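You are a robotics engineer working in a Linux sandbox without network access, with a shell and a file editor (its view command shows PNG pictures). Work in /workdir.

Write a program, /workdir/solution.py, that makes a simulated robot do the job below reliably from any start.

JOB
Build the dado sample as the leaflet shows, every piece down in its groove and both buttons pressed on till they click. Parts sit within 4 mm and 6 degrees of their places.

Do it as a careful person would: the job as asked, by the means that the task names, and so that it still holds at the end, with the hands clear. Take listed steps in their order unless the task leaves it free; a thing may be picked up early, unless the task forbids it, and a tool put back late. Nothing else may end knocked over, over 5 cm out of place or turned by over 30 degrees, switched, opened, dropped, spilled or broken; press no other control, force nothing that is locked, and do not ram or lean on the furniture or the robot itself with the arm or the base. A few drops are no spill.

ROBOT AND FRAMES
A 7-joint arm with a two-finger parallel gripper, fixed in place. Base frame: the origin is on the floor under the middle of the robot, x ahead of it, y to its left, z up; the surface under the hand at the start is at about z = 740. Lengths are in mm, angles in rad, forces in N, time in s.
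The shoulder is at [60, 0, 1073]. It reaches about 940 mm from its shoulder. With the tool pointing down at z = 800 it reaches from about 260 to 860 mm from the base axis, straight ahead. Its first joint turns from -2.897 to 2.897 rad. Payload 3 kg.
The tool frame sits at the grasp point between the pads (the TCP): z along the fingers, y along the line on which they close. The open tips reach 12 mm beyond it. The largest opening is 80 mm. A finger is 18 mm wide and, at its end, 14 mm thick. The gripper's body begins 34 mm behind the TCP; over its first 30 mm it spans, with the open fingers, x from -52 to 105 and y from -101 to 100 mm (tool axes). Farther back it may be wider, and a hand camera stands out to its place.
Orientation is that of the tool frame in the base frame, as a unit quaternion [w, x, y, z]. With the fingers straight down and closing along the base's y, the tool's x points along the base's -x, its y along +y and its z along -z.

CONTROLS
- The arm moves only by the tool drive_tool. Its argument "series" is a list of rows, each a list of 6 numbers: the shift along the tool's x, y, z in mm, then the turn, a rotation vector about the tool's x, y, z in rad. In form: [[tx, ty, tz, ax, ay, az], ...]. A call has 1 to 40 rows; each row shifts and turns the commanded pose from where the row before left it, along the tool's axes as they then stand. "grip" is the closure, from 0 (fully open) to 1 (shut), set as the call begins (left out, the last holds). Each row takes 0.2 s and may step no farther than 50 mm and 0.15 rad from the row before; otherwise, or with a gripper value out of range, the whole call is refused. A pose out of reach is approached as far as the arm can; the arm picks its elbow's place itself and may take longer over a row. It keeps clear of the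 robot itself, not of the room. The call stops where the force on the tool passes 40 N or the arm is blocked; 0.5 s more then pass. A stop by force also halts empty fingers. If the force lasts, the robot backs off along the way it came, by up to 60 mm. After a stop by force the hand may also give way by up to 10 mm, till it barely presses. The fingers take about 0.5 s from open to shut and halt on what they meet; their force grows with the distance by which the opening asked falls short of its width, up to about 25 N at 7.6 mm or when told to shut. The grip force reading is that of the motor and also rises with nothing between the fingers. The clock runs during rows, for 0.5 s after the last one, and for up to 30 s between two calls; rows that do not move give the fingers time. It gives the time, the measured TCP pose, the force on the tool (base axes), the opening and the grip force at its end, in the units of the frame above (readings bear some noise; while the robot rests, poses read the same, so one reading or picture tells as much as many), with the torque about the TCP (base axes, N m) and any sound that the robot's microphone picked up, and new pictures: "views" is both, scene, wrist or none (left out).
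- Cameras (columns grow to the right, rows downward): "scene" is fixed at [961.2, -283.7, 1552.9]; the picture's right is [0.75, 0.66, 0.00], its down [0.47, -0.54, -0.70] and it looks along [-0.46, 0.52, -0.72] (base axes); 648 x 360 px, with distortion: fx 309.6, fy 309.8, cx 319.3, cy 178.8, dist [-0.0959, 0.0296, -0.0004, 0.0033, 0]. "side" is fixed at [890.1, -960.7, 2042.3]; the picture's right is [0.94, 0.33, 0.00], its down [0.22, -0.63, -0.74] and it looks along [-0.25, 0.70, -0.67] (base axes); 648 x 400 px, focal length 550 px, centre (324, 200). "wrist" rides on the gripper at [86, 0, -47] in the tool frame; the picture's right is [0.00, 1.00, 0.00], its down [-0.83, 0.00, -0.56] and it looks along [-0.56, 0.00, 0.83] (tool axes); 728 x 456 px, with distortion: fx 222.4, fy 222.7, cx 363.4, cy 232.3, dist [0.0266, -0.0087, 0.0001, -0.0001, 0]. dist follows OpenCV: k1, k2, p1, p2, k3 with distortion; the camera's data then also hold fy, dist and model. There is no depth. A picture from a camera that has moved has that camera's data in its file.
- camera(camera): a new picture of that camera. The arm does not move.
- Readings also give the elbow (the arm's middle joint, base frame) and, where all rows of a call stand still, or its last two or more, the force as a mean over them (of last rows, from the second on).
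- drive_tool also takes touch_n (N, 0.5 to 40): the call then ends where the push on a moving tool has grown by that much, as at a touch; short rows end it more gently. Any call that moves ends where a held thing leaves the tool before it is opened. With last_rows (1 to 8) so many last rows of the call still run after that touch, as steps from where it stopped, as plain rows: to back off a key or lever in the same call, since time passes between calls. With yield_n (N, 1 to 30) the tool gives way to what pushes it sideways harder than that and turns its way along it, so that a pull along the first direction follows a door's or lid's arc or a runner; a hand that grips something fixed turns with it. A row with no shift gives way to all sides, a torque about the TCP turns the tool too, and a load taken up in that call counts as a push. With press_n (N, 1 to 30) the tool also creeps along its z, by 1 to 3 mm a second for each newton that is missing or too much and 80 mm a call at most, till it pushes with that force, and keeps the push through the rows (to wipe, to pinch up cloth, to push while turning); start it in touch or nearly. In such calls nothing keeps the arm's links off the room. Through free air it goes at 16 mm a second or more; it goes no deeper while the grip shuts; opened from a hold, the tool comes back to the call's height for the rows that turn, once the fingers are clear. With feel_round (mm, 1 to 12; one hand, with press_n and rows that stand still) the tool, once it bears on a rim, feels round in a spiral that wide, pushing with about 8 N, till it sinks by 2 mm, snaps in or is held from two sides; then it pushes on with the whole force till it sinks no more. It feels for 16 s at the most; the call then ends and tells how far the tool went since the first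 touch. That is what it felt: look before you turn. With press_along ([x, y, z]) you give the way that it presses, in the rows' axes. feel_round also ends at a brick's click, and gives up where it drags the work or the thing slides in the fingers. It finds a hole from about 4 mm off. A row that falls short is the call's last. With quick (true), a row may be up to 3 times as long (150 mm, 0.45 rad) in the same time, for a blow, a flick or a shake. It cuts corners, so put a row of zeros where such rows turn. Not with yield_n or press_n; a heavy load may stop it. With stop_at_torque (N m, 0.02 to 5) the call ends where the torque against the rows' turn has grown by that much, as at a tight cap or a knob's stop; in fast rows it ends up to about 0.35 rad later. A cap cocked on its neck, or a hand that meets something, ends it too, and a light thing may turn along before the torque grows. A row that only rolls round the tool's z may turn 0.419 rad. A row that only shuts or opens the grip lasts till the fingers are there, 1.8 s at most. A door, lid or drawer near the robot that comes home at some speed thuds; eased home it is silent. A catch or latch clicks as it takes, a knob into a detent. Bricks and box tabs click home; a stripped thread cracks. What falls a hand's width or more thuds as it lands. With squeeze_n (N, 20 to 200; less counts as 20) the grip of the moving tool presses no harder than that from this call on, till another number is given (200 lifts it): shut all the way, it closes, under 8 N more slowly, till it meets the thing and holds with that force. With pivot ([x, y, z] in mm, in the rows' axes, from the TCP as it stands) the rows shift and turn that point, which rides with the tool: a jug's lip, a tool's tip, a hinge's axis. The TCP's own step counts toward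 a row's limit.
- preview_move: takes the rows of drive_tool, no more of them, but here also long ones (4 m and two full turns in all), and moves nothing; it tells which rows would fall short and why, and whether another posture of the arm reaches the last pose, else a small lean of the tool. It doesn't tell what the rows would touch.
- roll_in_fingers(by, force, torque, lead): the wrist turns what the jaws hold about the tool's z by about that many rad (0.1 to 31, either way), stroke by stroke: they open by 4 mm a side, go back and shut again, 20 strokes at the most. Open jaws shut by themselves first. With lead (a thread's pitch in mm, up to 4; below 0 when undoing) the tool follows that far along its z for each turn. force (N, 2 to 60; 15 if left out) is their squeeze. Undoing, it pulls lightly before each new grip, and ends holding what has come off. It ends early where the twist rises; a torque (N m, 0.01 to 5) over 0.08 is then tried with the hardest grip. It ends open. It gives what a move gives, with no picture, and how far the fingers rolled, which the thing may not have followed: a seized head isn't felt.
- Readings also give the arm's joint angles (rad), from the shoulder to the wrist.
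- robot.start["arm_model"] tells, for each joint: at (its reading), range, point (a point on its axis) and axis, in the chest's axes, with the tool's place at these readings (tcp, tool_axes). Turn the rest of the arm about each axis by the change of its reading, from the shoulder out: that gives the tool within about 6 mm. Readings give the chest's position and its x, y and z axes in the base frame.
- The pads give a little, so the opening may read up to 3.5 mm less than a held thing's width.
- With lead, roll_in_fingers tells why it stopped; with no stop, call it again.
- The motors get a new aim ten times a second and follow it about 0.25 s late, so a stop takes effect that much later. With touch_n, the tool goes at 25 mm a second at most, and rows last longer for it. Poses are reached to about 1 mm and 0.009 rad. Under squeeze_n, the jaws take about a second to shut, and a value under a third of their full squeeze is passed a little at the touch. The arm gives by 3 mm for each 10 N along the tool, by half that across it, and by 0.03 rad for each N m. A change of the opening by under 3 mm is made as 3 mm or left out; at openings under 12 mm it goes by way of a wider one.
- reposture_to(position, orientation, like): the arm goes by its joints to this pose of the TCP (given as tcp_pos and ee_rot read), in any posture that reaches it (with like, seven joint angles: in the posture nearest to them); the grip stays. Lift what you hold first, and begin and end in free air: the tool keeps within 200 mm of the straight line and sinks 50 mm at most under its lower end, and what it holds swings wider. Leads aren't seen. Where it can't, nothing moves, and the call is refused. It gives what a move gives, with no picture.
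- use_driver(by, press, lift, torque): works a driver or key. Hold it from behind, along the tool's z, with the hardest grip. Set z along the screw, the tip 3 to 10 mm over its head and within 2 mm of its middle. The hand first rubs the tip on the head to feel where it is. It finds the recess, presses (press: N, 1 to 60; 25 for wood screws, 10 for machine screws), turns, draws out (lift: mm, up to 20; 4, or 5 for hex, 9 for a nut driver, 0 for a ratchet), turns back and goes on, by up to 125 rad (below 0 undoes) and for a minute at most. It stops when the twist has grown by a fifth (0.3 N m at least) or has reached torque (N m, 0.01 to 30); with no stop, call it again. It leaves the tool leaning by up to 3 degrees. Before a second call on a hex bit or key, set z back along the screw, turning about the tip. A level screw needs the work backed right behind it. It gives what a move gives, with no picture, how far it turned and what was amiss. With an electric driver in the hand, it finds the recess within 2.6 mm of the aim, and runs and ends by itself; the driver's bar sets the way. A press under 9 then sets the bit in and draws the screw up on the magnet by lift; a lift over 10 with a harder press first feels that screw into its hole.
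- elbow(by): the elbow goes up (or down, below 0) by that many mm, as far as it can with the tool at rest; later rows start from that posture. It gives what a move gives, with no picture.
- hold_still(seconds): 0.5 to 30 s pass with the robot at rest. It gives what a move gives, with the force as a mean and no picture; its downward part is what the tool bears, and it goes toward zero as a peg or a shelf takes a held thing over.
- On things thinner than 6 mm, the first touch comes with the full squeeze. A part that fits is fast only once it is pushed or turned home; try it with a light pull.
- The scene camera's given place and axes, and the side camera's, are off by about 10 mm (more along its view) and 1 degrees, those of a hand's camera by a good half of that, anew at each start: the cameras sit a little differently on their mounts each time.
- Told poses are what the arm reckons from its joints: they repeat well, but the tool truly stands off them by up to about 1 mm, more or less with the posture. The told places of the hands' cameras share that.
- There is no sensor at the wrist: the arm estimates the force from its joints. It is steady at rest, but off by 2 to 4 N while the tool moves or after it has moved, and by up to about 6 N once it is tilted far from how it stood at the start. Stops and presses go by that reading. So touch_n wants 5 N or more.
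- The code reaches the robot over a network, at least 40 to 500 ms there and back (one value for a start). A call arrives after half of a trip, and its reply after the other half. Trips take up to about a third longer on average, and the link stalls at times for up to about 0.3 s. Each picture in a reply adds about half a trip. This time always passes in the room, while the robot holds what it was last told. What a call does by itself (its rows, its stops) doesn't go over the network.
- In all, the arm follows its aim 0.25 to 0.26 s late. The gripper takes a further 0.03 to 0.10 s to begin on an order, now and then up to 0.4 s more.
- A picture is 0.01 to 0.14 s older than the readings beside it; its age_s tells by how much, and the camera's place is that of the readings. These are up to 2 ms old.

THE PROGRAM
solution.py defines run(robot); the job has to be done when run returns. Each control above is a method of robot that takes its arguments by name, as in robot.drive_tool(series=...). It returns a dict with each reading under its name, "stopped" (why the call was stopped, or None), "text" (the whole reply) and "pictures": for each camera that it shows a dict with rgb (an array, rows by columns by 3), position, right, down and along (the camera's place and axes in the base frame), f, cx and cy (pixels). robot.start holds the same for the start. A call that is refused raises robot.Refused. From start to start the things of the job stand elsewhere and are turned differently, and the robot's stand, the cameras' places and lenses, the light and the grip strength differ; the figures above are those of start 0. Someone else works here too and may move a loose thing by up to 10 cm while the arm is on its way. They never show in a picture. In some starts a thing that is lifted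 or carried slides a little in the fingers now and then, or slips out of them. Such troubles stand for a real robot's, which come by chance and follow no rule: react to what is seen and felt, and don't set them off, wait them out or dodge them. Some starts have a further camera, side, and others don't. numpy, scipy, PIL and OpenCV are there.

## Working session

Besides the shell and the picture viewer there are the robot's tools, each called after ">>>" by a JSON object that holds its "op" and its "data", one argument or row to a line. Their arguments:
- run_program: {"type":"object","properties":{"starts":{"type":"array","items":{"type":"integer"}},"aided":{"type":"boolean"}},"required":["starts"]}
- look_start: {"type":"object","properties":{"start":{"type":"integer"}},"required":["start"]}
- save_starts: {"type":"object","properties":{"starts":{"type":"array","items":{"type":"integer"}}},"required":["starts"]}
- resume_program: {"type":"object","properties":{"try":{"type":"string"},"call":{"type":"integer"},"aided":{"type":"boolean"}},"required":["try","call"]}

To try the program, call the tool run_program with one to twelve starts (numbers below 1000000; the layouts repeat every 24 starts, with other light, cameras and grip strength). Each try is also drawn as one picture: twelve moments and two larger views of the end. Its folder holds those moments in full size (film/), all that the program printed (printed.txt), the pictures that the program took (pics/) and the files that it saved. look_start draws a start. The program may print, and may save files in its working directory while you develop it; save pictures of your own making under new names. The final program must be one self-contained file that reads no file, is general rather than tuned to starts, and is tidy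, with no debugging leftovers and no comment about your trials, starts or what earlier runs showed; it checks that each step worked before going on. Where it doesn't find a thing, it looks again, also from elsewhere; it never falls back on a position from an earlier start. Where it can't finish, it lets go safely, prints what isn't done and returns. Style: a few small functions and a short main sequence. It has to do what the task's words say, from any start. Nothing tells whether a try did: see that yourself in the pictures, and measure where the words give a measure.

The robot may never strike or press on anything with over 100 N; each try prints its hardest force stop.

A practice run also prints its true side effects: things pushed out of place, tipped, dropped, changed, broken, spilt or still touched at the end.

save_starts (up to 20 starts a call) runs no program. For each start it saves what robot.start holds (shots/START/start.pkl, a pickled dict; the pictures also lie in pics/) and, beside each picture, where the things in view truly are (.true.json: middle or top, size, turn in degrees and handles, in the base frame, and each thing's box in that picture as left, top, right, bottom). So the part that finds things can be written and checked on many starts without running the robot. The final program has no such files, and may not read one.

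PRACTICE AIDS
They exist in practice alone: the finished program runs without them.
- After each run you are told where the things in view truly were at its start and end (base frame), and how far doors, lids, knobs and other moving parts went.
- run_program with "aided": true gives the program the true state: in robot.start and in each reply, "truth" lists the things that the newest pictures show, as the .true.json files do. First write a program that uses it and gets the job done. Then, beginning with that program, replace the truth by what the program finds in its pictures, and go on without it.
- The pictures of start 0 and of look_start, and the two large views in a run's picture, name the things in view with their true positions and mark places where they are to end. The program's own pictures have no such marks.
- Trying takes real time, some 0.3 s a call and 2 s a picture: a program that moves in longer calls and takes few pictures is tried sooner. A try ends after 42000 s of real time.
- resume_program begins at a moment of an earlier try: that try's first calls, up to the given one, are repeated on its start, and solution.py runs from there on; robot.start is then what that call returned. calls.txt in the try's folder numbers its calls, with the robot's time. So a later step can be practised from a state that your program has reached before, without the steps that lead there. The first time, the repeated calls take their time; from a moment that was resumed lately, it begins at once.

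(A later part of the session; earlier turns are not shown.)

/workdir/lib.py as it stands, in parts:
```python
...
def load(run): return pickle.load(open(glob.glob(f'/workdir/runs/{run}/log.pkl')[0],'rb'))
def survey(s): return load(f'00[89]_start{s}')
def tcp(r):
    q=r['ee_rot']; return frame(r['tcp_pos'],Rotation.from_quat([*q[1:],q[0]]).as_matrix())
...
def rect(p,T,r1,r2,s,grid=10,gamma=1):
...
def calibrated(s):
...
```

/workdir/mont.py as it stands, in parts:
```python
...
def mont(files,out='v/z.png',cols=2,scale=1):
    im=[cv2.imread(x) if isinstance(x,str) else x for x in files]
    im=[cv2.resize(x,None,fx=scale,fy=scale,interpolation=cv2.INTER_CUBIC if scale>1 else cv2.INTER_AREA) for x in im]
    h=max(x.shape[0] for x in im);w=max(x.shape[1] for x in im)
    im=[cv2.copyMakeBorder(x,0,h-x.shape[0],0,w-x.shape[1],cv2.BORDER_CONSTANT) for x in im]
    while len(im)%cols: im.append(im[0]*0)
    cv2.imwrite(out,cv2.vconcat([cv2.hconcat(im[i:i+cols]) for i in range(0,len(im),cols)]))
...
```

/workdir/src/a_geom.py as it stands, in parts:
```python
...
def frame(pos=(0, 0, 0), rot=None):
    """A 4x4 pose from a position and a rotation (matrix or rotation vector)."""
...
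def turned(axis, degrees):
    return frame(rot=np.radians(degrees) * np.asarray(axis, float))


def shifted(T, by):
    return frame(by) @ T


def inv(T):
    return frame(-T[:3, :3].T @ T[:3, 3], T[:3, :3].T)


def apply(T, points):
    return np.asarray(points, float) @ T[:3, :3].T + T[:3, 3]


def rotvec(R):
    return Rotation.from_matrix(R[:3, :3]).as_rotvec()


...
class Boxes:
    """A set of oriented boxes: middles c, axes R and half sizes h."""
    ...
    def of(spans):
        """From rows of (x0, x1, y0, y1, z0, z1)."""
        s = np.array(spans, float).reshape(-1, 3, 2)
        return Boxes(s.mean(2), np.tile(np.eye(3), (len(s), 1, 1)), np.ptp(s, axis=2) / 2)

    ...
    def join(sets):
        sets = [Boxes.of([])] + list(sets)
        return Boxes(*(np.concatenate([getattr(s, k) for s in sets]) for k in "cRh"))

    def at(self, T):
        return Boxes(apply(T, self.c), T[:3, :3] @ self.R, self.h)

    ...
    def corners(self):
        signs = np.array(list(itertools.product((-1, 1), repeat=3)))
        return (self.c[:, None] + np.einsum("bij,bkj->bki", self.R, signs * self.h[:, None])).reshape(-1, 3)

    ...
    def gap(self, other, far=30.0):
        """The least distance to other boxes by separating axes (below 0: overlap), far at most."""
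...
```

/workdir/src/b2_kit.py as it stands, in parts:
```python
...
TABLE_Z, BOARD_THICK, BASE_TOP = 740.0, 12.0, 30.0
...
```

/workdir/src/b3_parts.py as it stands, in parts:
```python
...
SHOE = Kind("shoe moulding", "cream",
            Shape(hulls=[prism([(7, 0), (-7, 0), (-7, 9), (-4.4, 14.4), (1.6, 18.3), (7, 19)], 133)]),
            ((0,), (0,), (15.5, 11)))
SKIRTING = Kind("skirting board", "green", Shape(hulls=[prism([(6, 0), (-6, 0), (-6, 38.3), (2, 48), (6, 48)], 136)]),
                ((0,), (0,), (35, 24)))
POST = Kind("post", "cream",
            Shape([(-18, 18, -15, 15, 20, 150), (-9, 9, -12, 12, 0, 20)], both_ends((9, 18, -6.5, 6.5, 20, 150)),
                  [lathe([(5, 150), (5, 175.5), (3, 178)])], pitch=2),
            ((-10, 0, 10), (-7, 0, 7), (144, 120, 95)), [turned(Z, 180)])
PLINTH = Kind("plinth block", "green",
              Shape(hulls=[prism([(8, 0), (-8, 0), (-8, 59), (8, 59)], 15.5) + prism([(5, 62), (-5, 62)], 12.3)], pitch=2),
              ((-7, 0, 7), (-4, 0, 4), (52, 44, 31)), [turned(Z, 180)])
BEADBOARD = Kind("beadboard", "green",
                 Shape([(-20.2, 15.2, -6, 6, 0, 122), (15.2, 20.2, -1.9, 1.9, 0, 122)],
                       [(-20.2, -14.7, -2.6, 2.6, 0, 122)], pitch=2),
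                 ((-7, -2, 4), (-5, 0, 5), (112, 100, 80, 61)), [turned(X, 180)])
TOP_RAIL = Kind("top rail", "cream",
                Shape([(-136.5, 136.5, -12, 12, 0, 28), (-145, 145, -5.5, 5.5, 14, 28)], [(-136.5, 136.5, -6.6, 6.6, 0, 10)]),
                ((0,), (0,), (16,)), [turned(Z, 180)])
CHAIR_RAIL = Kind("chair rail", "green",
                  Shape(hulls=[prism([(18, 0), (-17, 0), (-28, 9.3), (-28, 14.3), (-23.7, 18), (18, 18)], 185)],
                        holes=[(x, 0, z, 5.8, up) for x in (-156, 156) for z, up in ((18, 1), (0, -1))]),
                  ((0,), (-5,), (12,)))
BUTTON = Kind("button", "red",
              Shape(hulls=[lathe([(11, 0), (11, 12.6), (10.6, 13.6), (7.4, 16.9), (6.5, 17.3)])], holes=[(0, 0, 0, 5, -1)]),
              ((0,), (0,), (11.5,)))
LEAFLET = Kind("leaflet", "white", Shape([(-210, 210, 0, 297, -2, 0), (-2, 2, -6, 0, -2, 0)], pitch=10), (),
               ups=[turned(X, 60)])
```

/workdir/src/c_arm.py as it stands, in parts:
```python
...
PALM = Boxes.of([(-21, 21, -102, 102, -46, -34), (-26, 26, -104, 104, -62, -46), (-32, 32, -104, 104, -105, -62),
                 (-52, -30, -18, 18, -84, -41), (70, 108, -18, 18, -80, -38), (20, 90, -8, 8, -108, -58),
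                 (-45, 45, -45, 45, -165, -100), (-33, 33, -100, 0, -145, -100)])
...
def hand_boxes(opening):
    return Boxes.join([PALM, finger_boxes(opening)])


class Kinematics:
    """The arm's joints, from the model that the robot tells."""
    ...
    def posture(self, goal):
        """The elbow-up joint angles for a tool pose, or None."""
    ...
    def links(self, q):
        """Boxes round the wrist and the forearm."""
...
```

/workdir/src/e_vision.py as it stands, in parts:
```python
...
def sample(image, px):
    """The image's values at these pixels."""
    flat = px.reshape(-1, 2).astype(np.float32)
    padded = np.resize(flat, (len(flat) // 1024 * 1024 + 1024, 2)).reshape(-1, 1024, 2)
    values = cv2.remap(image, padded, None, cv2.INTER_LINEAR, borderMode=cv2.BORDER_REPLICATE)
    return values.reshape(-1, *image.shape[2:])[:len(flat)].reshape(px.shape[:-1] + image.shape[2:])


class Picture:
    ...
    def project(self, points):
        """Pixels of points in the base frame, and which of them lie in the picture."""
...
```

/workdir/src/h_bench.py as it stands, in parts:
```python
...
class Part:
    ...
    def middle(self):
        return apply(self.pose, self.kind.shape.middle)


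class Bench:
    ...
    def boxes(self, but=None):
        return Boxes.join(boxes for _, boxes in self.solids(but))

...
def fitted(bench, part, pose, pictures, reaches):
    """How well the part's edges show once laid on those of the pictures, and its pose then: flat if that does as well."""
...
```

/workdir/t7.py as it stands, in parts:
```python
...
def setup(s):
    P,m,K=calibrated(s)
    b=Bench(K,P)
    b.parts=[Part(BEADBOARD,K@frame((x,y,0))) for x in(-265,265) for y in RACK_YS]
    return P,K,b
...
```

```bash
cd /workdir && cat src/h_bench.py lib.py t7.py tmain.py mont.py
```

```text
# ---------------------------------------------------------------- what is on the table

def lattice(span, pitch):
    """A level grid of points over (x0, x1, y0, y1)."""
    x, y = np.meshgrid(np.arange(span[0], span[1], pitch), np.arange(span[2], span[3], pitch))
    return np.stack([x, y, 0.0 * x], -1)


class Part:
    def __init__(self, kind, pose=None):
        self.kind, self.pose, self.seated = kind, pose, False

    @property
    def body(self):
        return self.kind.shape, self.pose

    @property
    def middle(self):
        return apply(self.pose, self.kind.shape.middle)


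class Bench:
    """The kit, the leaflet and the parts, as far as they have been found."""

    def __init__(self, kit, pictures):
        self.kit, self.parts = kit, []
        board = apply(kit, lattice(BOARD_SPAN[:4], 20).reshape(-1, 3))
        colours = np.concatenate([sample(p.smooth, px[seen]) for p in pictures for px, seen in [p.project(board)]])
        self.board_colour = np.median(colours[colours.sum(1) > np.median(colours.sum(1))], 0)
        grid = lattice((-900, 900, -600, 800), 4) - BOARD_THICK * Z
        table = np.maximum(self.share_of("blue", apply(kit, grid), pictures), BOARD.solid.depth(
            grid.reshape(-1, 3)).reshape(grid.shape[:2]) < 1) - 0.3
        xs, ys = grid[0, :, 0], grid[:, 0, 1]
        along, across = (np.cumsum(v) for v in (table[np.abs(ys + 100) < 200].sum(0), table[:, np.abs(xs) < 550].sum(1)))
        self.table_span = xs[along.argmin()], xs[along.argmax()], ys[across.argmin()], ys[across.argmax()]

    def share_of(self, colour, points, pictures):
        """The share of the pictures in which each point has this colour."""
        total, count = 0, 0.1
        for picture in pictures:
            px, seen = picture.project(points)
            total = total + seen * sample(colour_classes(picture, self.board_colour)[colour], px)
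            count = count + seen
        return total / count

    def solids(self, but=None):
        """Colours and boxes of all that is known."""
        table = Boxes.of([(*self.table_span, -BOARD_THICK - 40, -BOARD_THICK)])
        fixed = [("blue", table), ("board", BOARD.solid), ("wood", KIT.solid.take(KIT.solid.c[:, 2] > 0))]
        return [(colour, boxes.at(self.kit)) for colour, boxes in fixed] + [
            (p.kind.colour, p.kind.shape.bulk.at(p.pose).grown(6 * (p.kind is LEAFLET)))
            for p in self.parts if p is not but and p.pose is not None]

    def boxes(self, but=None):
        return Boxes.join(boxes for _, boxes in self.solids(but))

    def ground(self, points, but=None):
        """The height of what lies under each point."""
        boxes = self.boxes(but)
        start = boxes.local(points * (1, 1, 0) + 2000 * Z)
        way = 1e-9 - boxes.R[:, 2]
        enter, leave = (-start / way - boxes.h / np.abs(way)).max(2), (-start / way + boxes.h / np.abs(way)).min(2)
        return np.where(enter < leave, 2000 - enter, TABLE_Z).max(1)


def ramp(value, zero, one):
    return np.clip((value - zero) / (one - zero), 0, 1)


def colour_classes(picture, board_colour):
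    """How much each pixel looks like each colour, judged against the board's so that the light drops out."""
    r, g, b = np.moveaxis(np.log((picture.smooth + 8) / (board_colour + 8)).astype(np.float32), 2, 0)
    cool, light = b - r, (r + g + b) / 3
    green = g - r - cool / 3
    blue = ramp(cool - np.maximum(light, 0), 0.38, 0.48) * ramp(green, 0.2, 0.14)
    pale = ramp(np.abs(green), 0.09, 0.05) * (1 - blue) * ramp(light, -1.4, -1.0)
    return {"blue": blue, "board": pale, "cream": pale, "white": pale * ramp(cool, 0.1, 0.25) * ramp(light, -0.6, -0.3),
            "green": np.maximum(ramp(green, 0.04, 0.1) * ramp(light, 0.1, -0.2) * (1 - blue),
                                ramp(green, -0.03, 0.04) * ramp(light, -0.8, -1.1)),
            "red": ramp(green, -0.05, -0.1) * ramp(light, -0.2, -0.5)}


def edge_field(picture, mask):
    """Edge strength with the doubled angle of the edge's normal within a mask, spread over a few pixels."""
    dx, dy = (cv2.Sobel(picture.smooth, cv2.CV_32F, *order) / 8 for order in ((1, 0), (0, 1)))
    field = np.dstack([(dx * dx - dy * dy).sum(2), (2 * dx * dy).sum(2)])
    faint = (0.05 * picture.smooth.mean(2) + 3) ** 2
    return cv2.GaussianBlur(field * (mask / (np.linalg.norm(field, axis=2) + faint))[..., None], (0, 0), 1.5)


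def straight_edges(picture, mask):
    """The eye and the rays through both ends of each straight edge that lies mostly within the mask."""
    lines = cv2.createLineSegmentDetector().detect(cv2.cvtColor(picture.rgb, cv2.COLOR_RGB2GRAY))[0]
    ends = np.zeros((1, 2, 2)) if lines is None else lines.reshape(-1, 2, 2).astype(float)
    along = np.einsum("kj,nji->nki", np.linspace((0.9, 0.1), (0.1, 0.9), 7), ends)
    rows = np.concatenate([np.tile(picture.pose[:3, 3], (len(ends), 1, 1)), picture.rays(ends)], 1)
    return rows[sample(mask.astype(np.float32), along).mean(1) > 0.6]


class Clues:
    """What some pictures say for and against a part standing somewhere, beside all that is known."""

    def __init__(self, bench, part, pictures):
        self.shape, self.views, self.lines, colour = part.kind.shape, [], [], part.kind.colour
        solids = bench.solids(part)
        for picture in pictures:
            depth, number = picture.render(Boxes.join([boxes for _, boxes in solids] + [picture.blockers]))
            names = np.array([name for name, boxes in solids for _ in boxes.c] + ["?"] * (len(picture.blockers.c) + 1))
            classes, printed = colour_classes(picture, bench.board_colour), (names == "white")[number // 3]
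            alike = np.isin(names, ("?", colour, "wood") + ("board",) * (colour == "cream"))[number // 3]
            merit = np.where(alike, 0.2 + 0.5 * classes["white"] * (colour == "cream"), 1) * ~printed
            plain = (ndimage.maximum_filter(number, 4) == ndimage.minimum_filter(number, 4)) & ~printed
            self.views.append((picture, depth, (classes[colour] * (1 + merit) - 1).astype(np.float32), edge_field(picture, plain)))
            self.lines.append(straight_edges(picture, plain & (number >= 0) & ndimage.maximum_filter(classes[colour] > 0.5, 5)))
        self.rng = np.random.default_rng(len(pictures))
        inside = self.rng.uniform(self.shape.low, self.shape.high, (2000, 3))
        self.inside = inside[self.shape.bulk.depth(inside) < -0.5][:32]
        odds = self.shape.crease * (np.abs(self.shape.ways) @ (self.shape.high - self.shape.low)) ** -0.4
        self.rim = self.rng.choice(len(odds), 90, p=odds / odds.sum())

    @staticmethod
    def _in_sight(picture, depth, points):
        px, seen = picture.project(points)
        column, row = np.moveaxis(px.astype(int) * seen[..., None], -1, 0)
        to_eye = picture.pose[:3, 3].astype(points.dtype) - points
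        return px, seen & (np.einsum("...i,...i", to_eye, to_eye) < (depth[row, column] + 3) ** 2), to_eye

    def colour(self, points):
        """From -1 (the wrong colour in all pictures, or in none of them) to 1 for each point."""
        total, count = 0, 0
        for picture, depth, merit, _ in self.views:
            px, seen, _ = self._in_sight(picture, depth, points)
            total, count = total + seen * sample(merit, px), count + seen
        return np.where(count > 0, total / (0.8 * count + 0.2 * len(self.views)), -1)

    def edges(self, R, middles, rim):
        """How well these edge points lie on edges that nothing known accounts for."""
        shape, total, count = self.shape, 0, 0
        offsets, ways, *faces = ((v[rim] @ R.transpose(0, 2, 1)).astype(np.float32) for v in (
            shape.points - shape.middle, shape.ways, shape.face_a, shape.face_b))
        points = offsets + middles[:, None].astype(np.float32)
        for picture, depth, _, field in self.views:
            px, seen, to_eye = self._in_sight(picture, depth, points)
            seen &= np.maximum(*(np.einsum("...i,...i", face, to_eye) for face in faces)) > 0
            (u, v), (c, s) = (np.moveaxis(a, 2, 0) for a in (picture.project(points + ways)[0] - px, sample(field, px)))
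            total += (seen * (c * (v * v - u * u) - 2 * s * u * v) / (u * u + v * v + 1e-6)).mean(1)
            count += seen.mean(1)
        return total / (0.8 * count + 0.12 * len(self.views))

    def score(self, R, middles, share=1.0):
        """How well the part would fit with these turns and middles, judged by a share of its points."""
        inside = (self.inside[:int(32 * share)] - self.shape.middle) @ R.transpose(0, 2, 1) + middles[:, None]
        return self.colour(inside.astype(np.float32)).mean(1) + 3 * self.edges(R, middles, self.rim[:int(90 * share)])


def yawed(angles, R):
    return Rotation.from_rotvec(np.outer(angles, Z)).as_matrix() @ R


def guesses_by_colour(bench, part, clues, spots, count):
    """Random resting poses (turns and middles) over those spots where the part's colour is seen."""
    faces, ground = np.array(part.kind.faces), bench.ground(spots, part)
    heights = np.abs(faces[:, 2]) @ (part.kind.shape.high - part.kind.shape.middle)
    middles = np.concatenate([np.c_[spots[:, :2], ground + height] for height in heights])
    odds = np.exp(5 * clues.colour(middles))
    drawn = clues.rng.choice(len(middles), count, p=odds / odds.sum())
    return yawed(clues.rng.uniform(0, 2 * np.pi, count), faces[drawn // len(spots)]), middles[drawn]


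def guesses_by_lines(bench, part, clues, spots, count):
    """Random resting poses over the spots that put one of the part's edges on a straight edge in a picture."""
    shape, rng, lines = part.kind.shape, clues.rng, np.concatenate(clues.lines)
    if not len(lines):
        return np.zeros((0, 3, 3)), np.zeros((0, 3))
    odds = np.linalg.norm(lines[:, 1] - lines[:, 2], axis=1) ** 1.5
    eye, first, last = lines[rng.choice(len(lines), count, p=odds / odds.sum())].transpose(1, 0, 2)
    R, k = rng.choice(part.kind.faces, count), rng.choice(np.flatnonzero(shape.crease), count)
    way, normal = np.einsum("nij,nj->ni", R, shape.ways[k]), np.cross(first, last)
    yaw = np.arctan2(normal[:, 0], -normal[:, 1]) - np.arctan2(way[:, 1], way[:, 0]) + np.pi * rng.integers(2, size=count)
    R = yawed(np.where(np.abs(way[:, 2]) < 0.9, yaw, rng.uniform(0, 2 * np.pi, count)), R)
    offset = np.einsum("nij,nj->ni", R, shape.points[k] - shape.middle)
    z = bench.kit[2, 3] - BOARD_THICK * rng.integers(2, size=count) + np.abs(R[:, 2]) @ (shape.high - shape.middle)
    ray = first + (last - first) * rng.uniform(0, 1, (count, 1))
    middles = eye + ray * ((z + offset[:, 2] - eye[:, 2]) / ray[:, 2])[:, None] - offset
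    over = cKDTree(spots[:, :2]).query(middles[:, :2], distance_upper_bound=10)[0] < 10
    return R[over], middles[over]


def candidates(bench, part, clues, spots):
    """The likeliest poses of a part that rests over one of the spots, bred from random ones."""
    shape, rng = part.kind.shape, clues.rng
    R, middles = map(np.concatenate, zip(guesses_by_colour(bench, part, clues, spots, 12000),
                                         guesses_by_lines(bench, part, clues, spots, 24000)))
    best = np.argsort(-clues.score(R, middles, 0.2))[:2000]
    R, middles = R[best], middles[best]
    score, size = clues.score(R, middles), shape.high - shape.middle
    for keep, step in ((150, 4), (80, 3), (60, 3), (40, 2), (30, 1.5), (20, 1)):
        parents = np.repeat(fittest(middles, score, keep), 8)
        turn = rng.normal(0, step / np.sqrt((size ** 2).sum() - size ** 2), (len(parents), 3))
        shift = R[parents] @ rng.normal(0, step * (0.5 + size / 50), (len(parents), 3))[..., None]
        young = R[parents] @ Rotation.from_rotvec(turn).as_matrix(), middles[parents] + shift[..., 0] * (1, 1, 0.6)
        R, middles = np.concatenate([R, young[0]]), np.concatenate([middles, young[1]])
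        score = np.r_[score, clues.score(*young)]
    return [frame(middles[k], R[k]) @ frame(-shape.middle) for k in fittest(middles, score, 3, 1)]


def fittest(middles, score, count, crowd=8):
    """The best, but no more than a crowd of them close together."""
    chosen = []
    for k in np.argsort(-score):
        if (np.abs(middles[chosen] - middles[k]).max(1) < 15).sum() < crowd:
            chosen.append(k)
        if len(chosen) == count:
            break
    return chosen


def levelled(bench, part, pose):
    """The nearest pose in which the part rests flat on what is under it, or None if that is far off."""
    shape = part.kind.shape
    up = max((face[2] for face in part.kind.faces), key=lambda up: up @ pose[2, :3])
    lean, middle = np.cross(pose[:3, :3] @ up, Z), apply(pose, shape.middle)
    flat = frame(middle, lean) @ frame(rot=pose[:3, :3]) @ frame(-shape.middle)
    corners = apply(flat, shape.corners)
    drop = corners[:, 2].min() - bench.ground(middle[None], part)[0]
    return shifted(flat, -drop * Z) if up @ pose[2, :3] > 0.97 and abs(drop) < 7 else None


def fitted(bench, part, pose, pictures, reaches):
    """How well the part's edges show once laid on those of the pictures, and its pose then: flat if that does as well."""
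    shape, hiders = part.kind.shape, bench.boxes(part)

    def laid(pose, spread, reaches, bonus):
        pose = align([(shape, pose)], pictures, hiders, frame(apply(pose, shape.middle)), spread, reaches) @ pose
        weights = support([(shape, pose)], pictures, hiders)
        return bonus * weights.sum() / (len(weights) + 30), pose
    fits = [laid(pose, (5, 5, 5, 0.1, 0.1, 0.1), reaches, 0.9)]
    for flat in (levelled(bench, part, pose), levelled(bench, part, fits[0][1])):
        if flat is not None:
            fits.append(laid(flat, (5, 5, 0.2, 2e-4, 2e-4, 0.1), reaches, 1.0))
    return max(fits, key=lambda fit: fit[0])


def ways_round(bench, part, pose, pictures):
    """The fits of the part turned each way in which it fills about the same room, the best first."""
    fits = [fitted(bench, part, pose @ flip, pictures, (5, 3, 2, 1.5)) for flip in part.kind.flips]
    return sorted(fits, key=lambda fit: -fit[0])


def search(bench, part, pictures, spots):
    """The part's likeliest pose over the spots and how sure that is (about 1 for a chance likeness, 3 for a part)."""
    shape, clues, found = part.kind.shape, Clues(bench, part, pictures), []
    size = shape.high - shape.middle
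    slides = np.outer(np.linspace(-0.8, 0.8, 81), size * (size == size.max()))
    for pose in candidates(bench, part, clues, spots):
        pose = fitted(bench, part, pose, pictures, (8, 6, 4, 3, 2))[1]
        scores = clues.score(np.tile(pose[:3, :3], (len(slides), 1, 1)), apply(pose, shape.middle + slides))
        shown, pose = ways_round(bench, part, pose @ frame(slides[scores.argmax()]), pictures)[0]
        overlap = min(0, 2 + shape.bulk.at(pose).gap(bench.boxes(part)))
        found.append((clues.score(pose[None, :3, :3], apply(pose, shape.middle[None]))[0] + 2 * shown + 0.2 * overlap, pose))
    return max(found, key=lambda one: one[0])
import pickle,glob,json,time,sys,os
from mont import mont
for n in ['a_geom','b_shapes','b2_kit','b3_parts','c_arm','e_vision','f_find','g_arm','h_bench','i_plan']:
    if os.path.exists(f'/workdir/src/{n}.py'): exec(compile(open(f'/workdir/src/{n}.py').read(),f'src/{n}.py','exec'))
np.set_printoptions(suppress=True,precision=2,linewidth=200)
def load(run): return pickle.load(open(glob.glob(f'/workdir/runs/{run}/log.pkl')[0],'rb'))
def survey(s): return load(f'00[89]_start{s}')
def tcp(r):
    q=r['ee_rot']; return frame(r['tcp_pos'],Rotation.from_quat([*q[1:],q[0]]).as_matrix())
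def wpics(log):
    out=[]
    for r in log:
        if 'wrist' not in r['pictures']: continue
        f=finger_boxes(r['gripper_width']);f.h=f.h+3
        out.append(Picture(r['pictures']['wrist'],Boxes.join([f,PALM.take([0])]).at(tcp(r))))
    return out
def truth(s):
    th={}
    for f in glob.glob(f'/workdir/shots/{s}/pics/*.true.json'):
        for t in json.load(open(f))['things']: th[(t['name'],tuple(t['centre']))]=t
    return list(th.values())
def truekit(s):
    t=[t for t in truth(s) if t['name']=='skirting board'][0]
    return frame((*t['centre'][:2],752),np.radians(t['yaw'])*Z)@frame((0,92,0))
def overlay(p,things,box=None,s=2,hiders=None):
    x0,y0,x1,y1=box or (0,0,*p.size)
    im=cv2.resize(p.rgb[y0:y1,x0:x1,::-1],None,fx=s,fy=s,interpolation=cv2.INTER_CUBIC)
    if things:
        e=Edges(p,things,hiders or NOTHING)
        for q in p.project(e.points)[0]:
            cv2.circle(im,tuple((((q-(x0,y0)+.5)*s-.5)*16).astype(int)),10,(255,0,255),-1,cv2.LINE_AA,4)
    return im
def around(p,pt,w=60,h=None):
    h=h or w
    c=p.project(np.array([pt]))[0][0].astype(int)
    x0=int(np.clip(c[0]-w,0,p.size[0]-2*w));y0=int(np.clip(c[1]-h,0,p.size[1]-2*h))
    return (x0,y0,x0+2*w,y0+2*h)
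def rect(p,T,r1,r2,s,grid=10,gamma=1):
    a=np.arange(r1[0],r1[1],1/s);b=np.arange(r2[1],r2[0],-1/s)
    A,B=np.meshgrid(a,b)
    uv=p.project(apply(T,np.stack([A,B,0*A],-1)))[0].astype(np.float32)
    im=cv2.remap(np.ascontiguousarray(p.rgb[:,:,::-1]),uv,None,cv2.INTER_CUBIC)
    im=np.clip(255*(im/255.)**gamma,0,255).astype(np.uint8)
    if grid:
      for x in np.arange(np.ceil(r1[0]/grid)*grid,r1[1],grid):
        cv2.putText(im,'%g'%x,(int((x-r1[0])*s)-10,12),0,.4,(255,0,255))
        for y in np.arange(np.ceil(r2[0]/grid)*grid,r2[1],grid):
            cv2.circle(im,(int(round((x-r1[0])*s)),int(round((r2[1]-y)*s))),1,(255,0,255),-1)
      for y in np.arange(np.ceil(r2[0]/grid)*grid,r2[1],grid): cv2.putText(im,'%g'%y,(0,int((r2[1]-y)*s)+4),0,.4,(255,0,255))
    return im
def calibrated(s):
    f=f'/workdir/cache/cal{s}.pkl'
    log=survey(s);P=wpics(log)
    if os.path.exists(f): m,K=pickle.load(open(f,'rb'))
    else:
        K0,_=spot_board(P)
        R=[calibrate(P,K0@frame((0,d,0))) for d in (-15,0,15)]
        m,K,_=max(R,key=lambda r:r[2]); pickle.dump((m,K),open(f,'wb'))
    for p in P: p.pose=p.pose@m
    return P,m,K
from lib import *
NAME={POST:'fluted post',PLINTH:'plinth block',SHOE:'shoe moulding',TOP_RAIL:'grooved top rail',CHAIR_RAIL:'chair rail',SKIRTING:'skirting board',BUTTON:'x',LEAFLET:'x'}
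def setup(s):
    P,m,K=calibrated(s)
    b=Bench(K,P)
    b.parts=[Part(BEADBOARD,K@frame((x,y,0))) for x in(-265,265) for y in RACK_YS]
    return P,K,b
if __name__=='__main__':
  for s in map(int,sys.argv[1:]):
    P,K,b=setup(s);rng=np.random.default_rng(0);t0=time.time()
    spots=apply(K,lattice(b.table_span,6).reshape(-1,3))
    print('==',s,end=' ')
    for k in (LEAFLET,CHAIR_RAIL,SKIRTING,TOP_RAIL,SHOE,POST,POST,PLINTH,PLINTH,BUTTON,BUTTON):
        p=Part(k);sc,p.pose=search(b,p,P,spots);b.parts.append(p)
        e=min([np.linalg.norm(p.middle-t['centre']) for t in truth(s) if t['name']==NAME[k]],default=-1)
        print(k.name[:3],'%.0f'%e if 0<=e<20 else apply(inv(K),p.middle).round(),'%.1f'%sc,'' if p.pose[2,2]>.999 else 'T%.0f'%np.degrees(np.arccos(p.pose[2,2])),end='| ')
    print(round(time.time()-t0),flush=True)
    pickle.dump([(p.kind.name,p.pose) for p in b.parts],open(f'cache/parts{s}.pkl','wb'))
import pickle
def run(robot):
    A=Arm(robot); log=[]
    K=frame((579.43,366.65,752.05),np.radians(-45.1)*Z)
    obs=[KIT.solid.at(K),Boxes.of([(-2000,2000,-2000,2000,700,740)])]
    obs+=[BEADBOARD.shape.outline.at(K@frame((x,y,0))) for x in(-265,265) for y in RACK_YS]
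    obs+=[k.shape.outline.at(K@frame((0,y,0))) for k,y in((SKIRTING,-92),(SHOE,-136),(TOP_RAIL,-184),(CHAIR_RAIL,-238))]
    obs+=[k.shape.outline.at(frame(p,np.radians(a)*Z)) for k,p,a in((POST,(381,647,752),50),(POST,(792,270,740),122),(PLINTH,(209,475,752),130),(PLINTH,(845,173,752),131))]
    obs+=[Boxes.of([(-210,210,0,200,0,240)]).at(frame((502,680,740),np.radians(-30.8)*Z))]
    obs=Boxes.join(obs)
    def look(p,leans,bearings,dists):
        for d,l,b in itertools.product(dists,leans,bearings):
            T=A.looking(apply(K,p),l,b-45,d)
            q=A.joints.posture(T)
            if q is None or A.joints.margin(q)<.15: continue
            if Boxes.join([hand_boxes(80).at(T),A.joints.links(q)]).gap(obs)<12: continue
            ok=A.travel(T,obs)
            print(len(log),p,l,b,d,ok,np.round(apart(A.told,A.aim),2),np.round(np.array(A.reply['joint angles'])-q,2),A.reply['t'])
            r=dict(A.reply);r['pictures']=robot.camera(camera='wrist')['pictures'];log.append(r)
            return
        print('none',p)
    look((0,-110,0),(0,),(90,),(380,))
    look((135,-136,10),(50,40),(180,170,190),(90,110,130,150))
    look((135,-100,35),(50,40),(180,170,190),(80,100,120,150))
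    look((140,-184,10),(55,45),(180,160,140),(90,110,130,150))
    look((185,-240,10),(60,50,40),(180,160,140),(90,110,130,150))
    look((185,-240,10),(60,50,40),(90,),(90,110,130,150))
    look((-135,-136,10),(50,40),(0,10,-10),(90,110,130,150))
    look((-185,-85,10),(55,45),(90,60,120),(90,110,130,150))
    look((-185,-85,10),(10,0),(90,60,120),(90,110,130,150))
    look((415,-185,10),(70,60,50),(90,60,120),(80,100,120,150))
    look((-339,-185,55),(70,60,50),(0,20,40),(80,100,120,150))
    look((-339,-185,55),(60,50),(90,60,120),(80,100,120,150))
    look((-339,-185,55),(10,20),(90,60,120),(80,100,120,150))
    look((218,82,150),(70,60,50),(90,60,120),(110,130,150))
    look((218,82,150),(70,60,50),(0,20,-20),(110,130,150))
    look((218,82,150),(70,60,50),(180,160,200),(110,130,150))
    look((156,-5,20),(15,),(90,),(90,110,130))
    look((156,-5,20),(20,),(0,),(90,110,130,150))
    pickle.dump(log,open('log.pkl','wb'))
import cv2,glob,sys,numpy as np
def mont(files,out='v/z.png',cols=2,scale=1):
    im=[cv2.imread(x) if isinstance(x,str) else x for x in files]
    im=[cv2.resize(x,None,fx=scale,fy=scale,interpolation=cv2.INTER_CUBIC if scale>1 else cv2.INTER_AREA) for x in im]
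    h=max(x.shape[0] for x in im);w=max(x.shape[1] for x in im)
    im=[cv2.copyMakeBorder(x,0,h-x.shape[0],0,w-x.shape[1],cv2.BORDER_CONSTANT) for x in im]
    while len(im)%cols: im.append(im[0]*0)
    cv2.imwrite(out,cv2.vconcat([cv2.hconcat(im[i:i+cols]) for i in range(0,len(im),cols)]))
if __name__=='__main__':
    f=sorted(glob.glob(f'runs/{sys.argv[1]}*/pics/*wrist.png'))
    mont([f[int(i)] for i in sys.argv[2].split(',')],cols=int(sys.argv[3]) if len(sys.argv)>3 else 2,scale=float(sys.argv[4]) if len(sys.argv)>4 else 1)
```

View /workdir/start0/pics/000_side.png

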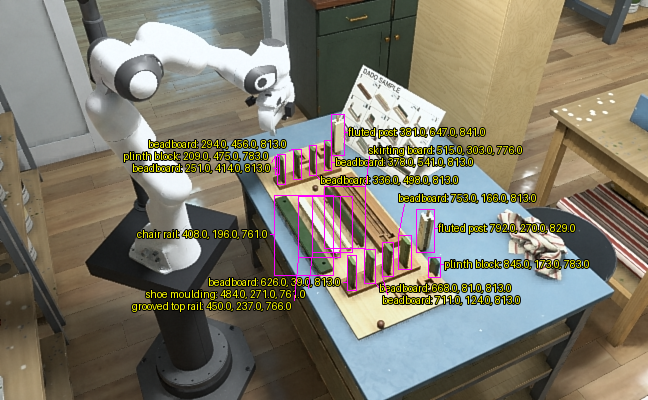

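```bash
cd /workdir && export OMP_NUM_THREADS=1 && (python t7.py 0 8 10 14 > v/a.txt & python t7.py 16 17 3 7 > v/b.txt; wait; cat v/a.txt v/b.txt)
```

```text
== 0 lea [-278.  221.  120.] 2.1 T60| cha 1 3.7 | ski 1 2.7 | top 1 2.8 | sho 1 3.1 | pos 1 2.9 | pos [  29. -185.   43.] 1.0 T90| pli 1 3.0 | pli 0 2.9 | but [-183. -108.    9.] 2.9 | but [ 420. -188.    9.] 2.6 | 39
== 8 lea [-317.  170.  120.] 0.9 T60| cha 1 3.5 | ski 1 2.8 | top [-247.  142.    8.] 2.0 T108| sho 1 2.7 | pos 1 2.9 | pos 1 2.5 | pli 3 3.0 T180| pli 1 2.9 T180| but [ 188. -110.   10.] 2.7 | but [353. 378.  20.] 1.9 T133| 32
== 10 lea [-327.  167.  120.] 2.2 T60| cha 1 3.2 T19| ski 2 2.8 | top 2 2.6 | sho 4 2.1 T55| pos 2 2.5 | pos 2 2.3 | pli 1 3.4 T90| pli 1 2.7 T90| but [-191. -106.    9.] 2.7 | but [ 186. -262.    9.] 2.2 T5| 34
== 14 lea [-293.  208.  120.] 2.2 T60| cha 1 3.4 T16| ski 1 3.1 | top 1 2.4 | sho [  18. -145.    4.] 1.0 T12| pos 2 3.2 T90| pos 2 3.0 | pli 1 2.9 | pli 1 2.8 | but [-447.  -73.   -3.] 2.6 | but [ 331. -230.    9.] 2.5 | 33
== 16 lea [-330.  179.  120.] 1.0 T60| cha 0 3.7 | ski 1 3.1 | top [-269.  138.    6.] -0.0 T44| sho [  11. -188.   18.] 2.5 | pos 13 1.9 T90| pos [-476.  193.   23.] 1.6 T89| pli 1 3.2 | pli 1 2.7 | but [-408.  -13.    9.] 2.3 | but [ 254. -321.   -1.] 2.1 T90| 34
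== 17 lea [-295.  175.  120.] 2.1 T60| cha 1 3.4 | ski 1 2.7 | top 1 2.6 | sho [ 598. -203.    8.] 2.0 T72| pos 1 2.6 | pos [ -22. -122.   13.] 0.7 T90| pli 1 2.9 T180| pli 3 2.9 T179| but [127.  96.  -0.] 2.3 T179| but [-331.   62.    9.] 2.2 T8| 34
== 3 lea [-271.  219.  121.] 2.3 T60| cha 2 3.4 | ski 2 2.6 | top 2 2.6 | sho 1 2.8 | pos 2 2.4 | pos 2 2.0 | pli 2 3.0 T180| pli 2 2.9 | but [ 335. -113.   10.] 1.8 T25| but [-534.  261.    1.] 0.9 T90| 33
== 7 lea [-265.  211.  120.] 2.0 T60| cha 1 3.4 | ski 2 2.6 | top 1 2.4 | sho 2 2.7 | pos 2 2.5 | pos 4 1.4 | pli 2 3.1 T180| pli 2 2.7 | but [ 377. -195.    9.] 2.4 | but [-358. -121.    9.] 1.9 T21| 34
```

```bash
cd /workdir
cat > src/i_plan.py <<'EOF'


# ---------------------------------------------------------------- how to hold a part

PAD_AHEAD = 3.0
FINGER_GAPS = (10.0, 6.0, 3.5)
ROBOT_FOOT = Boxes.of([(-150, 200, -150, 150, 0, 1250)])


class Hold:
    """The tool's pose in a part's frame, the part's width between the pads, and how poor a hold that is."""

    def __init__(self, tool, width, cost):
        self.tool, self.width, self.cost = tool, width, cost


def holds_of(kind):
    shape, found = kind.shape, []
    for axis in np.flatnonzero(shape.high - shape.low < 60):
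        spots = [(shape.middle[k],) if k == axis else values for k, values in enumerate(kind.spots)]
        for ranked, side, angle in itertools.product(itertools.product(*map(enumerate, spots)), (1, -1), range(0, 360, 15)):
            (ranks, spot), y, z = zip(*ranked), side * np.eye(3)[axis], np.eye(3)[axis - 1]
            tool = frame(spot, np.c_[np.cross(y, z), y, z]) @ turned(Y, angle) @ frame(-PAD_AHEAD * Z)
            if PALM.at(tool).gap(shape.bulk) > 2.5:
                found.append(Hold(tool, (shape.high - shape.low)[axis], 0.1 * sum(ranks)))
    return found


def room_for(tool, width, obstacles):
    """The widest opening that leaves the fingers as much room outside as inside, and the hand's clearance then."""
    gaps = [hand_boxes(width + 2 * gap).at(tool).gap(obstacles, 12) for gap in FINGER_GAPS]
    best = np.argmax(np.minimum(gaps, FINGER_GAPS) + 0.01 * np.array(gaps))
    return width + 2 * FINGER_GAPS[best], gaps[best]


def effort(joints, tool, width, obstacles):
    """How awkward it is to come down to this pose with the hand; infinite where that can't be done."""
    clearance = room_for(tool, width, obstacles)[1]
    if clearance < 1.2:
        return np.inf
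    postures = [joints.posture(tool), joints.posture(shifted(tool, 140 * Z))]
    if any(q is None for q in postures) or np.abs(postures[0] - postures[1]).max() > 1:
        return np.inf
    margin = min(map(joints.margin, postures))
    if margin < 0.08 or joints.links(postures[0]).gap(obstacles) < 10:
        return np.inf
    return 2 / clearance + 3 * max(0, 0.4 - margin)


def cheapest_way(cost, first, last):
    """The cheapest chain (place, hold), (next place, same hold), ... of up to four moves from a first place to a last."""
    reach, trail = [np.where(first, 0, np.inf)], []
    for _ in range(4):
        picked = reach[-1][:, None] + cost
        placed = picked.min(0) + cost + 3
        trail.append((picked.argmin(0), placed.argmin(1)))
        reach.append(placed.min(1))
    totals = np.where(last, reach[1:], np.inf)
    moves, place = np.unravel_index(totals.argmin(), totals.shape)
    way = []
    for origin, hold in trail[moves::-1] if np.isfinite(totals.min()) else ():
        way = [(origin[hold[place]], hold[place]), (place, hold[place])] + way
        place = origin[hold[place]]
    return way


def first_move(joints, bench, part, goal, rests):
    """The part's pose, a hold, and the pose to put it in: the goal, or a rest on the way there. None if there is no way."""
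    alike, holds = part.kind.alike, holds_of(part.kind)
    places = np.array([pose @ like for pose in (part.pose, goal) for like in alike] + rests)
    tools = places[:, None] @ np.array([hold.tool for hold in holds])
    lowest = (tools[..., 2, :3] @ hand_boxes(30).corners().T).min(2) + tools[..., 2, 3]
    lean = np.arccos(np.clip(-tools[..., 2, 2], -1, 1))
    cost = np.where((lowest > TABLE_Z + 1) & (lean < 1.6) & (np.abs(tools[..., 2, 1]) < 0.65),
                    lean + 2 * np.abs(tools[..., 2, 1]) + [hold.cost for hold in holds], np.inf)
    obstacles, group, tried = Boxes.join([bench.boxes(part), ROBOT_FOOT]), np.arange(len(places)) // len(alike), set()
    while True:
        way = cheapest_way(cost, group == 0, group == 1)
        if tried.issuperset(way):
            return (places[way[0][0]], holds[way[0][1]], places[way[1][0]]) if way else None
        for place, hold in set(way) - tried:
            cost[place, hold] += effort(joints, tools[place, hold], holds[hold].width, obstacles)
        tried.update(way)
EOF
python - <<'EOF'
import re
s=open('/workdir/src/b3_parts.py').read()
s=s.replace('((-10, 0, 10), (-7, 0, 7), (144, 120, 95))','((0, -10, 10), (0, -7, 7), (144, 120, 95))')
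s=s.replace('((-7, 0, 7), (-4, 0, 4), (52, 44, 31))','((0, -7, 7), (0, -3, 3, -6, 6), (52, 44, 31))')
s=s.replace('((-7, -2, 4), (-5, 0, 5), (112, 100, 80, 61))','((-2, -7, 4), (0, -4, 4), (112, 100, 80, 61))')
s=s.replace('((0,), (0,), (11.5,)))','((0,), (0,), (9, 11.5, 6)), [turned(Z, angle) for angle in range(30, 360, 30)])')
s+='''

STEPS = [(SHOE, (0, -33.4, 25)), (SKIRTING, (0, -16.4, 20)),
         *[(POST, (x, 0, 10)) for x in (-156, 156)], *[(PLINTH, (x, -27, 18)) for x in (-156, 156)],
         *[(BEADBOARD, (x, 0, 20)) for x in range(-126, 127, 36)],
         (TOP_RAIL, (0, 0, 132)), (CHAIR_RAIL, (0, 0, 160)), *[(BUTTON, (x, 0, 178)) for x in (-156, 156)]]
'''
open('/workdir/src/b3_parts.py','w').write(s)
EOF
cat > t8.py <<'EOF'
from lib import *
from t7 import setup
KINDS={k.name:k for k in (LEAFLET,CHAIR_RAIL,SKIRTING,TOP_RAIL,SHOE,POST,PLINTH,BUTTON)}
def world(s):
    P,K,b=setup(s)
    b.parts+=[Part(KINDS[n],T) for n,T in pickle.load(open(f'cache/parts{s}.pkl','rb'))]
    return P,K,b
if __name__=='__main__':
  for s in map(int,sys.argv[1:]):
    P,K,b=world(s); J=Kinematics(survey(s)[0])
    print('robot in kit',apply(inv(K),(0,0,752)))
    for kind,g in STEPS:
        goal=K@frame(g)
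        p=min([p for p in b.parts if p.kind is kind and not p.seated],key=lambda p:np.linalg.norm(p.middle-goal[:3,3]))
        t0=time.time();r=first_move(J,b,p,goal,[])
        if r is None: print(kind.name,'none',round(time.time()-t0,1))
        else:
            a,h,c=r;o=b.boxes(p)
            T=inv(K)@c@h.tool
            print(kind.name,'tcp',h.tool[:3,3],'z',T[:3,2],'x',T[:3,0],'pickz',(a@h.tool)[2,2].round(2),np.round(room_for(a@h.tool,h.width,o),1),np.round(room_for(c@h.tool,h.width,o),1),round(time.time()-t0,1))
        p.pose,p.seated=goal,True
EOF
export OMP_NUM_THREADS=1; python t8.py 0
```

```text
Traceback (most recent call last):
  File "/workdir/t8.py", line 10, in <module>
    P,K,b=world(s); J=Kinematics(survey(s)[0])
          ~~~~~^^^
  File "/workdir/t8.py", line 6, in world
    b.parts+=[Part(KINDS[n],T) for n,T in pickle.load(open(f'cache/parts{s}.pkl','rb'))]
                   ~~~~~^^^
KeyError: 'beadboard'
```

```bash
cd /workdir && export OMP_NUM_THREADS=1 && python - <<'EOF'
from lib import *
from t7 import setup
P,K,b=setup(0)
L=pickle.load(open('cache/parts0.pkl','rb'))
p=Part(POST);sc,T=fitted(b,p,frame((792,270,740),np.radians(122)*Z),P,(5,3,2,1.5));print(sc,T)
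L[8+6]=('post',T)
print([n for n,_ in L])
pickle.dump(L,open('cache/good0.pkl','wb'))
EOF
sed -i "s/PLINTH,BUTTON)}/PLINTH,BUTTON,BEADBOARD)}/; s/b.parts+=\[Part(KINDS\[n\],T) for n,T in pickle.load(open(f'cache\/parts{s}.pkl','rb'))\]/f=f'cache\/good{s}.pkl';b.parts=[Part(KINDS[n],T) for n,T in pickle.load(open(f if os.path.exists(f) else f'cache\/parts{s}.pkl','rb'))]/" t8.py && python t8.py 0
```

```text
0.6089757934814662 [[ -0.53  -0.84   0.   791.34]
 [  0.84  -0.53   0.   268.96]
 [ -0.     0.     1.   740.45]
 [  0.     0.     0.     1.  ]]
['beadboard', 'beadboard', 'beadboard', 'beadboard', 'beadboard', 'beadboard', 'beadboard', 'beadboard', 'leaflet', 'chair rail', 'skirting board', 'top rail', 'shoe moulding', 'post', 'post', 'plinth block', 'plinth block', 'button', 'button']
robot in kit [-148.83 -669.04   -0.22]
shoe moulding none 0.0
skirting board tcp [-0.  0. 38.] z [ 0. -0. -1.] x [-1. -0. -0.] pickz -1.0 [32.   6.2] [32.  2.] 0.1
post tcp [  0.   0. 147.] z [-0. -0. -1.] x [ 0.  1. -0.] pickz -1.0 [56.  3.] [56. 12.] 0.6
post tcp [  0.  -0. 147.] z [-0.  0. -1.] x [-0. -1. -0.] pickz -1.0 [56. 12.] [56. 12.] 0.3
plinth block none 2.3
plinth block none 6.3
beadboard tcp [  4.78   0.   114.9 ] z [-0.26 -0.   -0.97] x [-0.97 -0.    0.26] pickz -0.97 [32. 11.] [32.  5.] 0.5
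beadboard tcp [ -2.   0. 115.] z [-0. -0. -1.] x [ 1.  0. -0.] pickz -1.0 [32. 11.] [32.  7.] 0.3
beadboard tcp [ -2.   0. 115.] z [-0. -0. -1.] x [ 1.  0. -0.] pickz -1.0 [32. 11.] [32. 12.] 0.2
beadboard tcp [ -2.   0. 115.] z [-0. -0. -1.] x [ 1.  0. -0.] pickz -1.0 [32. 11.] [32. 12.] 0.2
beadboard tcp [ -2.   0. 115.] z [ 0. -0. -1.] x [-1. -0. -0.] pickz -1.0 [32. 11.] [32. 12.] 0.2
beadboard tcp [ -2.   0. 115.] z [ 0. -0. -1.] x [-1. -0. -0.] pickz -1.0 [32. 11.] [32. 12.] 0.2
beadboard tcp [ -2.   0. 115.] z [ 0. -0. -1.] x [-1. -0. -0.] pickz -1.0 [32. 12.] [32. 11.] 0.2
beadboard tcp [ -7.   0. 115.] z [-0. -0. -1.] x [ 1.  0. -0.] pickz -1.0 [32. 12.] [32.  5.] 0.4
top rail tcp [-0.  0. 19.] z [ 0. -0. -1.] x [-1. -0. -0.] pickz -1.0 [31.   5.9] [44. 12.] 0.1
chair rail tcp [-0. -5. 15.] z [ 0. -0. -1.] x [-1. -0. -0.] pickz -1.0 [66.   3.1] [66. 12.] 0.1
button tcp [ 0.   0.  14.5] z [-0. -0. -1.] x [ 0.  1. -0.] pickz -1.0 [29.   2.5] [34.   2.5] 1.4
button tcp [-0.   0.  14.5] z [-0.  0. -1.] x [-0. -1. -0.] pickz -1.0 [42.   2.6] [34.   2.5] 1.4
```

```bash
cd /workdir && export OMP_NUM_THREADS=1 && python - <<'EOF'
from lib import *
P,m,K=calibrated(0)
log=survey(0)
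ims=[]
for k in (1,6):
    T=tcp(log[k]);p=P[k]
    F=T@frame((9,0,0),np.c_[Y,-Z,-X])
    ims.append(rect(p,F,(30,80),(-16,40),8,grid=5,gamma=.7))
print(log[1]['gripper_width'])
mont(ims,cols=2)
EOF
```

```text
79.9
```

View /workdir/v/z.png

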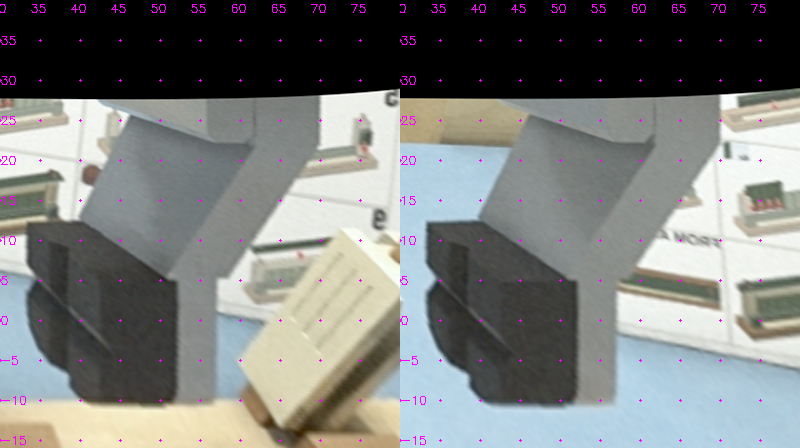

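```bash
cd /workdir && export OMP_NUM_THREADS=1 && python - <<'EOF'
from lib import *
ims=[]
for s in (0,5):
  P,m,K=calibrated(s)
  print(m[:3,3],rotvec(m)*1000)
  log=survey(s)
  for k in (2,):
    T=tcp(log[k]);p=P[k]
    F=T@frame((9,0,0),np.c_[Y,-Z,-X])
    ims.append(rect(p,F,(-75,-30),(-16,30),7,grid=5,gamma=.6))
    ims.append(rect(p,F,(30,75),(-16,30),7,grid=5,gamma=.6))
mont(ims,cols=4)
EOF
```

```text
[-4.7   2.64  7.43] [ 0.08 -4.97 -8.35]
[ 7.77  0.53 -6.26] [-2.72 -0.6  -6.73]
```

View /workdir/v/z.png

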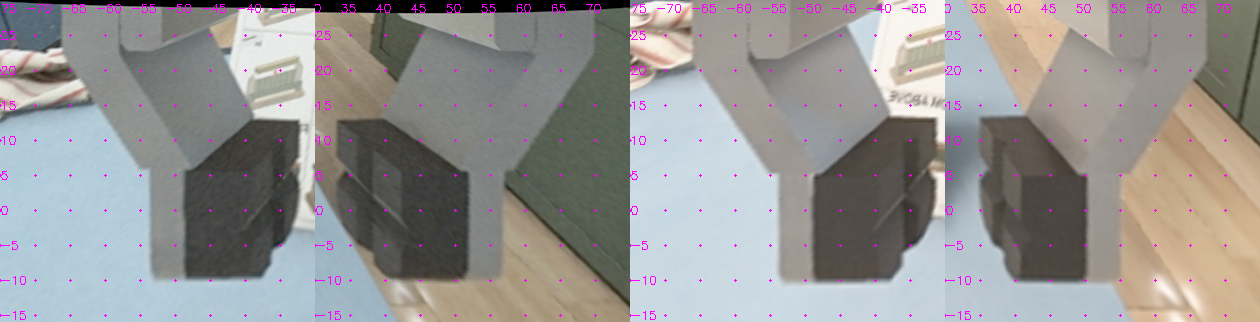

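```bash
cd /workdir && export OMP_NUM_THREADS=1 && cat > t9.py <<'EOF'
from lib import *
R=[]
for s in range(24):
  P,m,K=calibrated(s);log=survey(s)
  def prof(a,b,n,w):
    tot=0
    for p,r in zip(P,log):
      T=tcp(r);t=np.linspace(0,1,n)[:,None,None]
      pts=(np.array(a)*(1-t)+np.array(b)*t)+np.linspace(-1,1,7)[None,:,None]*np.array(w)
      c=np.log(sample(p.smooth,p.project(apply(T,pts))[0]).mean(1)+8)
      tot=tot+np.minimum(np.linalg.norm(np.gradient(c,axis=0),axis=1),.08)
    g=ndimage.gaussian_filter1d(tot,2);k=g.argmax()/(n-1)
    return np.array(a)*(1-k)+np.array(b)*k
  row=[]
  for sg in (-1,1):
    row+=[sg*prof((9,sg*52,3),(9,sg*58,3),61,(0,0,4))[1],sg*prof((9,sg*46.5,3),(9,sg*52.5,3),61,(0,0,4))[1],prof((9,sg*47,7),(9,sg*47,14),71,(0,3,0))[2],
          sg*prof((9,sg*58,-14),(9,sg*66,-14),81,(0,-sg*2.8,4))[1],sg*prof((-9,sg*36,-3),(-9,sg*43,-3),71,(0,0,2))[1],prof((-9,sg*43,-10),(-9,sg*43,-2),71,(0,2,0))[2]]
  R.append(row+[log[1]['gripper_width']])
R=np.array(R);print(R[:8]);print(np.median(R,0),R.std(0))
EOF
python t9.py
```

```text
[[53.8  48.7   9.3  60.8  39.4  -5.2  52.   51.7   9.8  64.1  42.5  -5.66 79.9 ]
 [53.4  48.2   7.   59.1  39.5  -6.69 53.5  48.9   7.5  59.1  40.1  -6.8  80.1 ]
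 [54.9  49.8  10.8  61.4  40.9  -3.94 54.4  49.2  10.2  62.3  40.2  -4.06 79.9 ]
 [53.8  48.8   9.6  60.9  40.   -4.97 55.4  50.1   9.4  62.5  41.1  -4.86 80.  ]
 [52.   47.5   8.2  58.5  38.8  -6.34 55.   49.8   8.3  61.   41.1  -6.34 80.  ]
 [53.6  48.6   9.6  60.7  40.1  -5.09 55.5  50.4   9.6  62.3  41.4  -5.09 80.  ]
 [54.9  50.1   9.9  62.1  41.   -4.97 54.3  49.5  10.   62.1  40.4  -5.09 79.9 ]
 [52.5  47.7   9.2  59.5  39.1  -5.2  54.7  50.    9.3  61.3  41.3  -5.31 79.9 ]]
[53.35 48.35  9.25 60.5  39.5  -5.31 54.95 50.05  9.3  62.2  41.1  -5.43 80.  ] [0.93 0.83 0.8  1.12 0.76 0.65 1.09 0.72 0.71 1.09 0.68 0.65 0.09]
```

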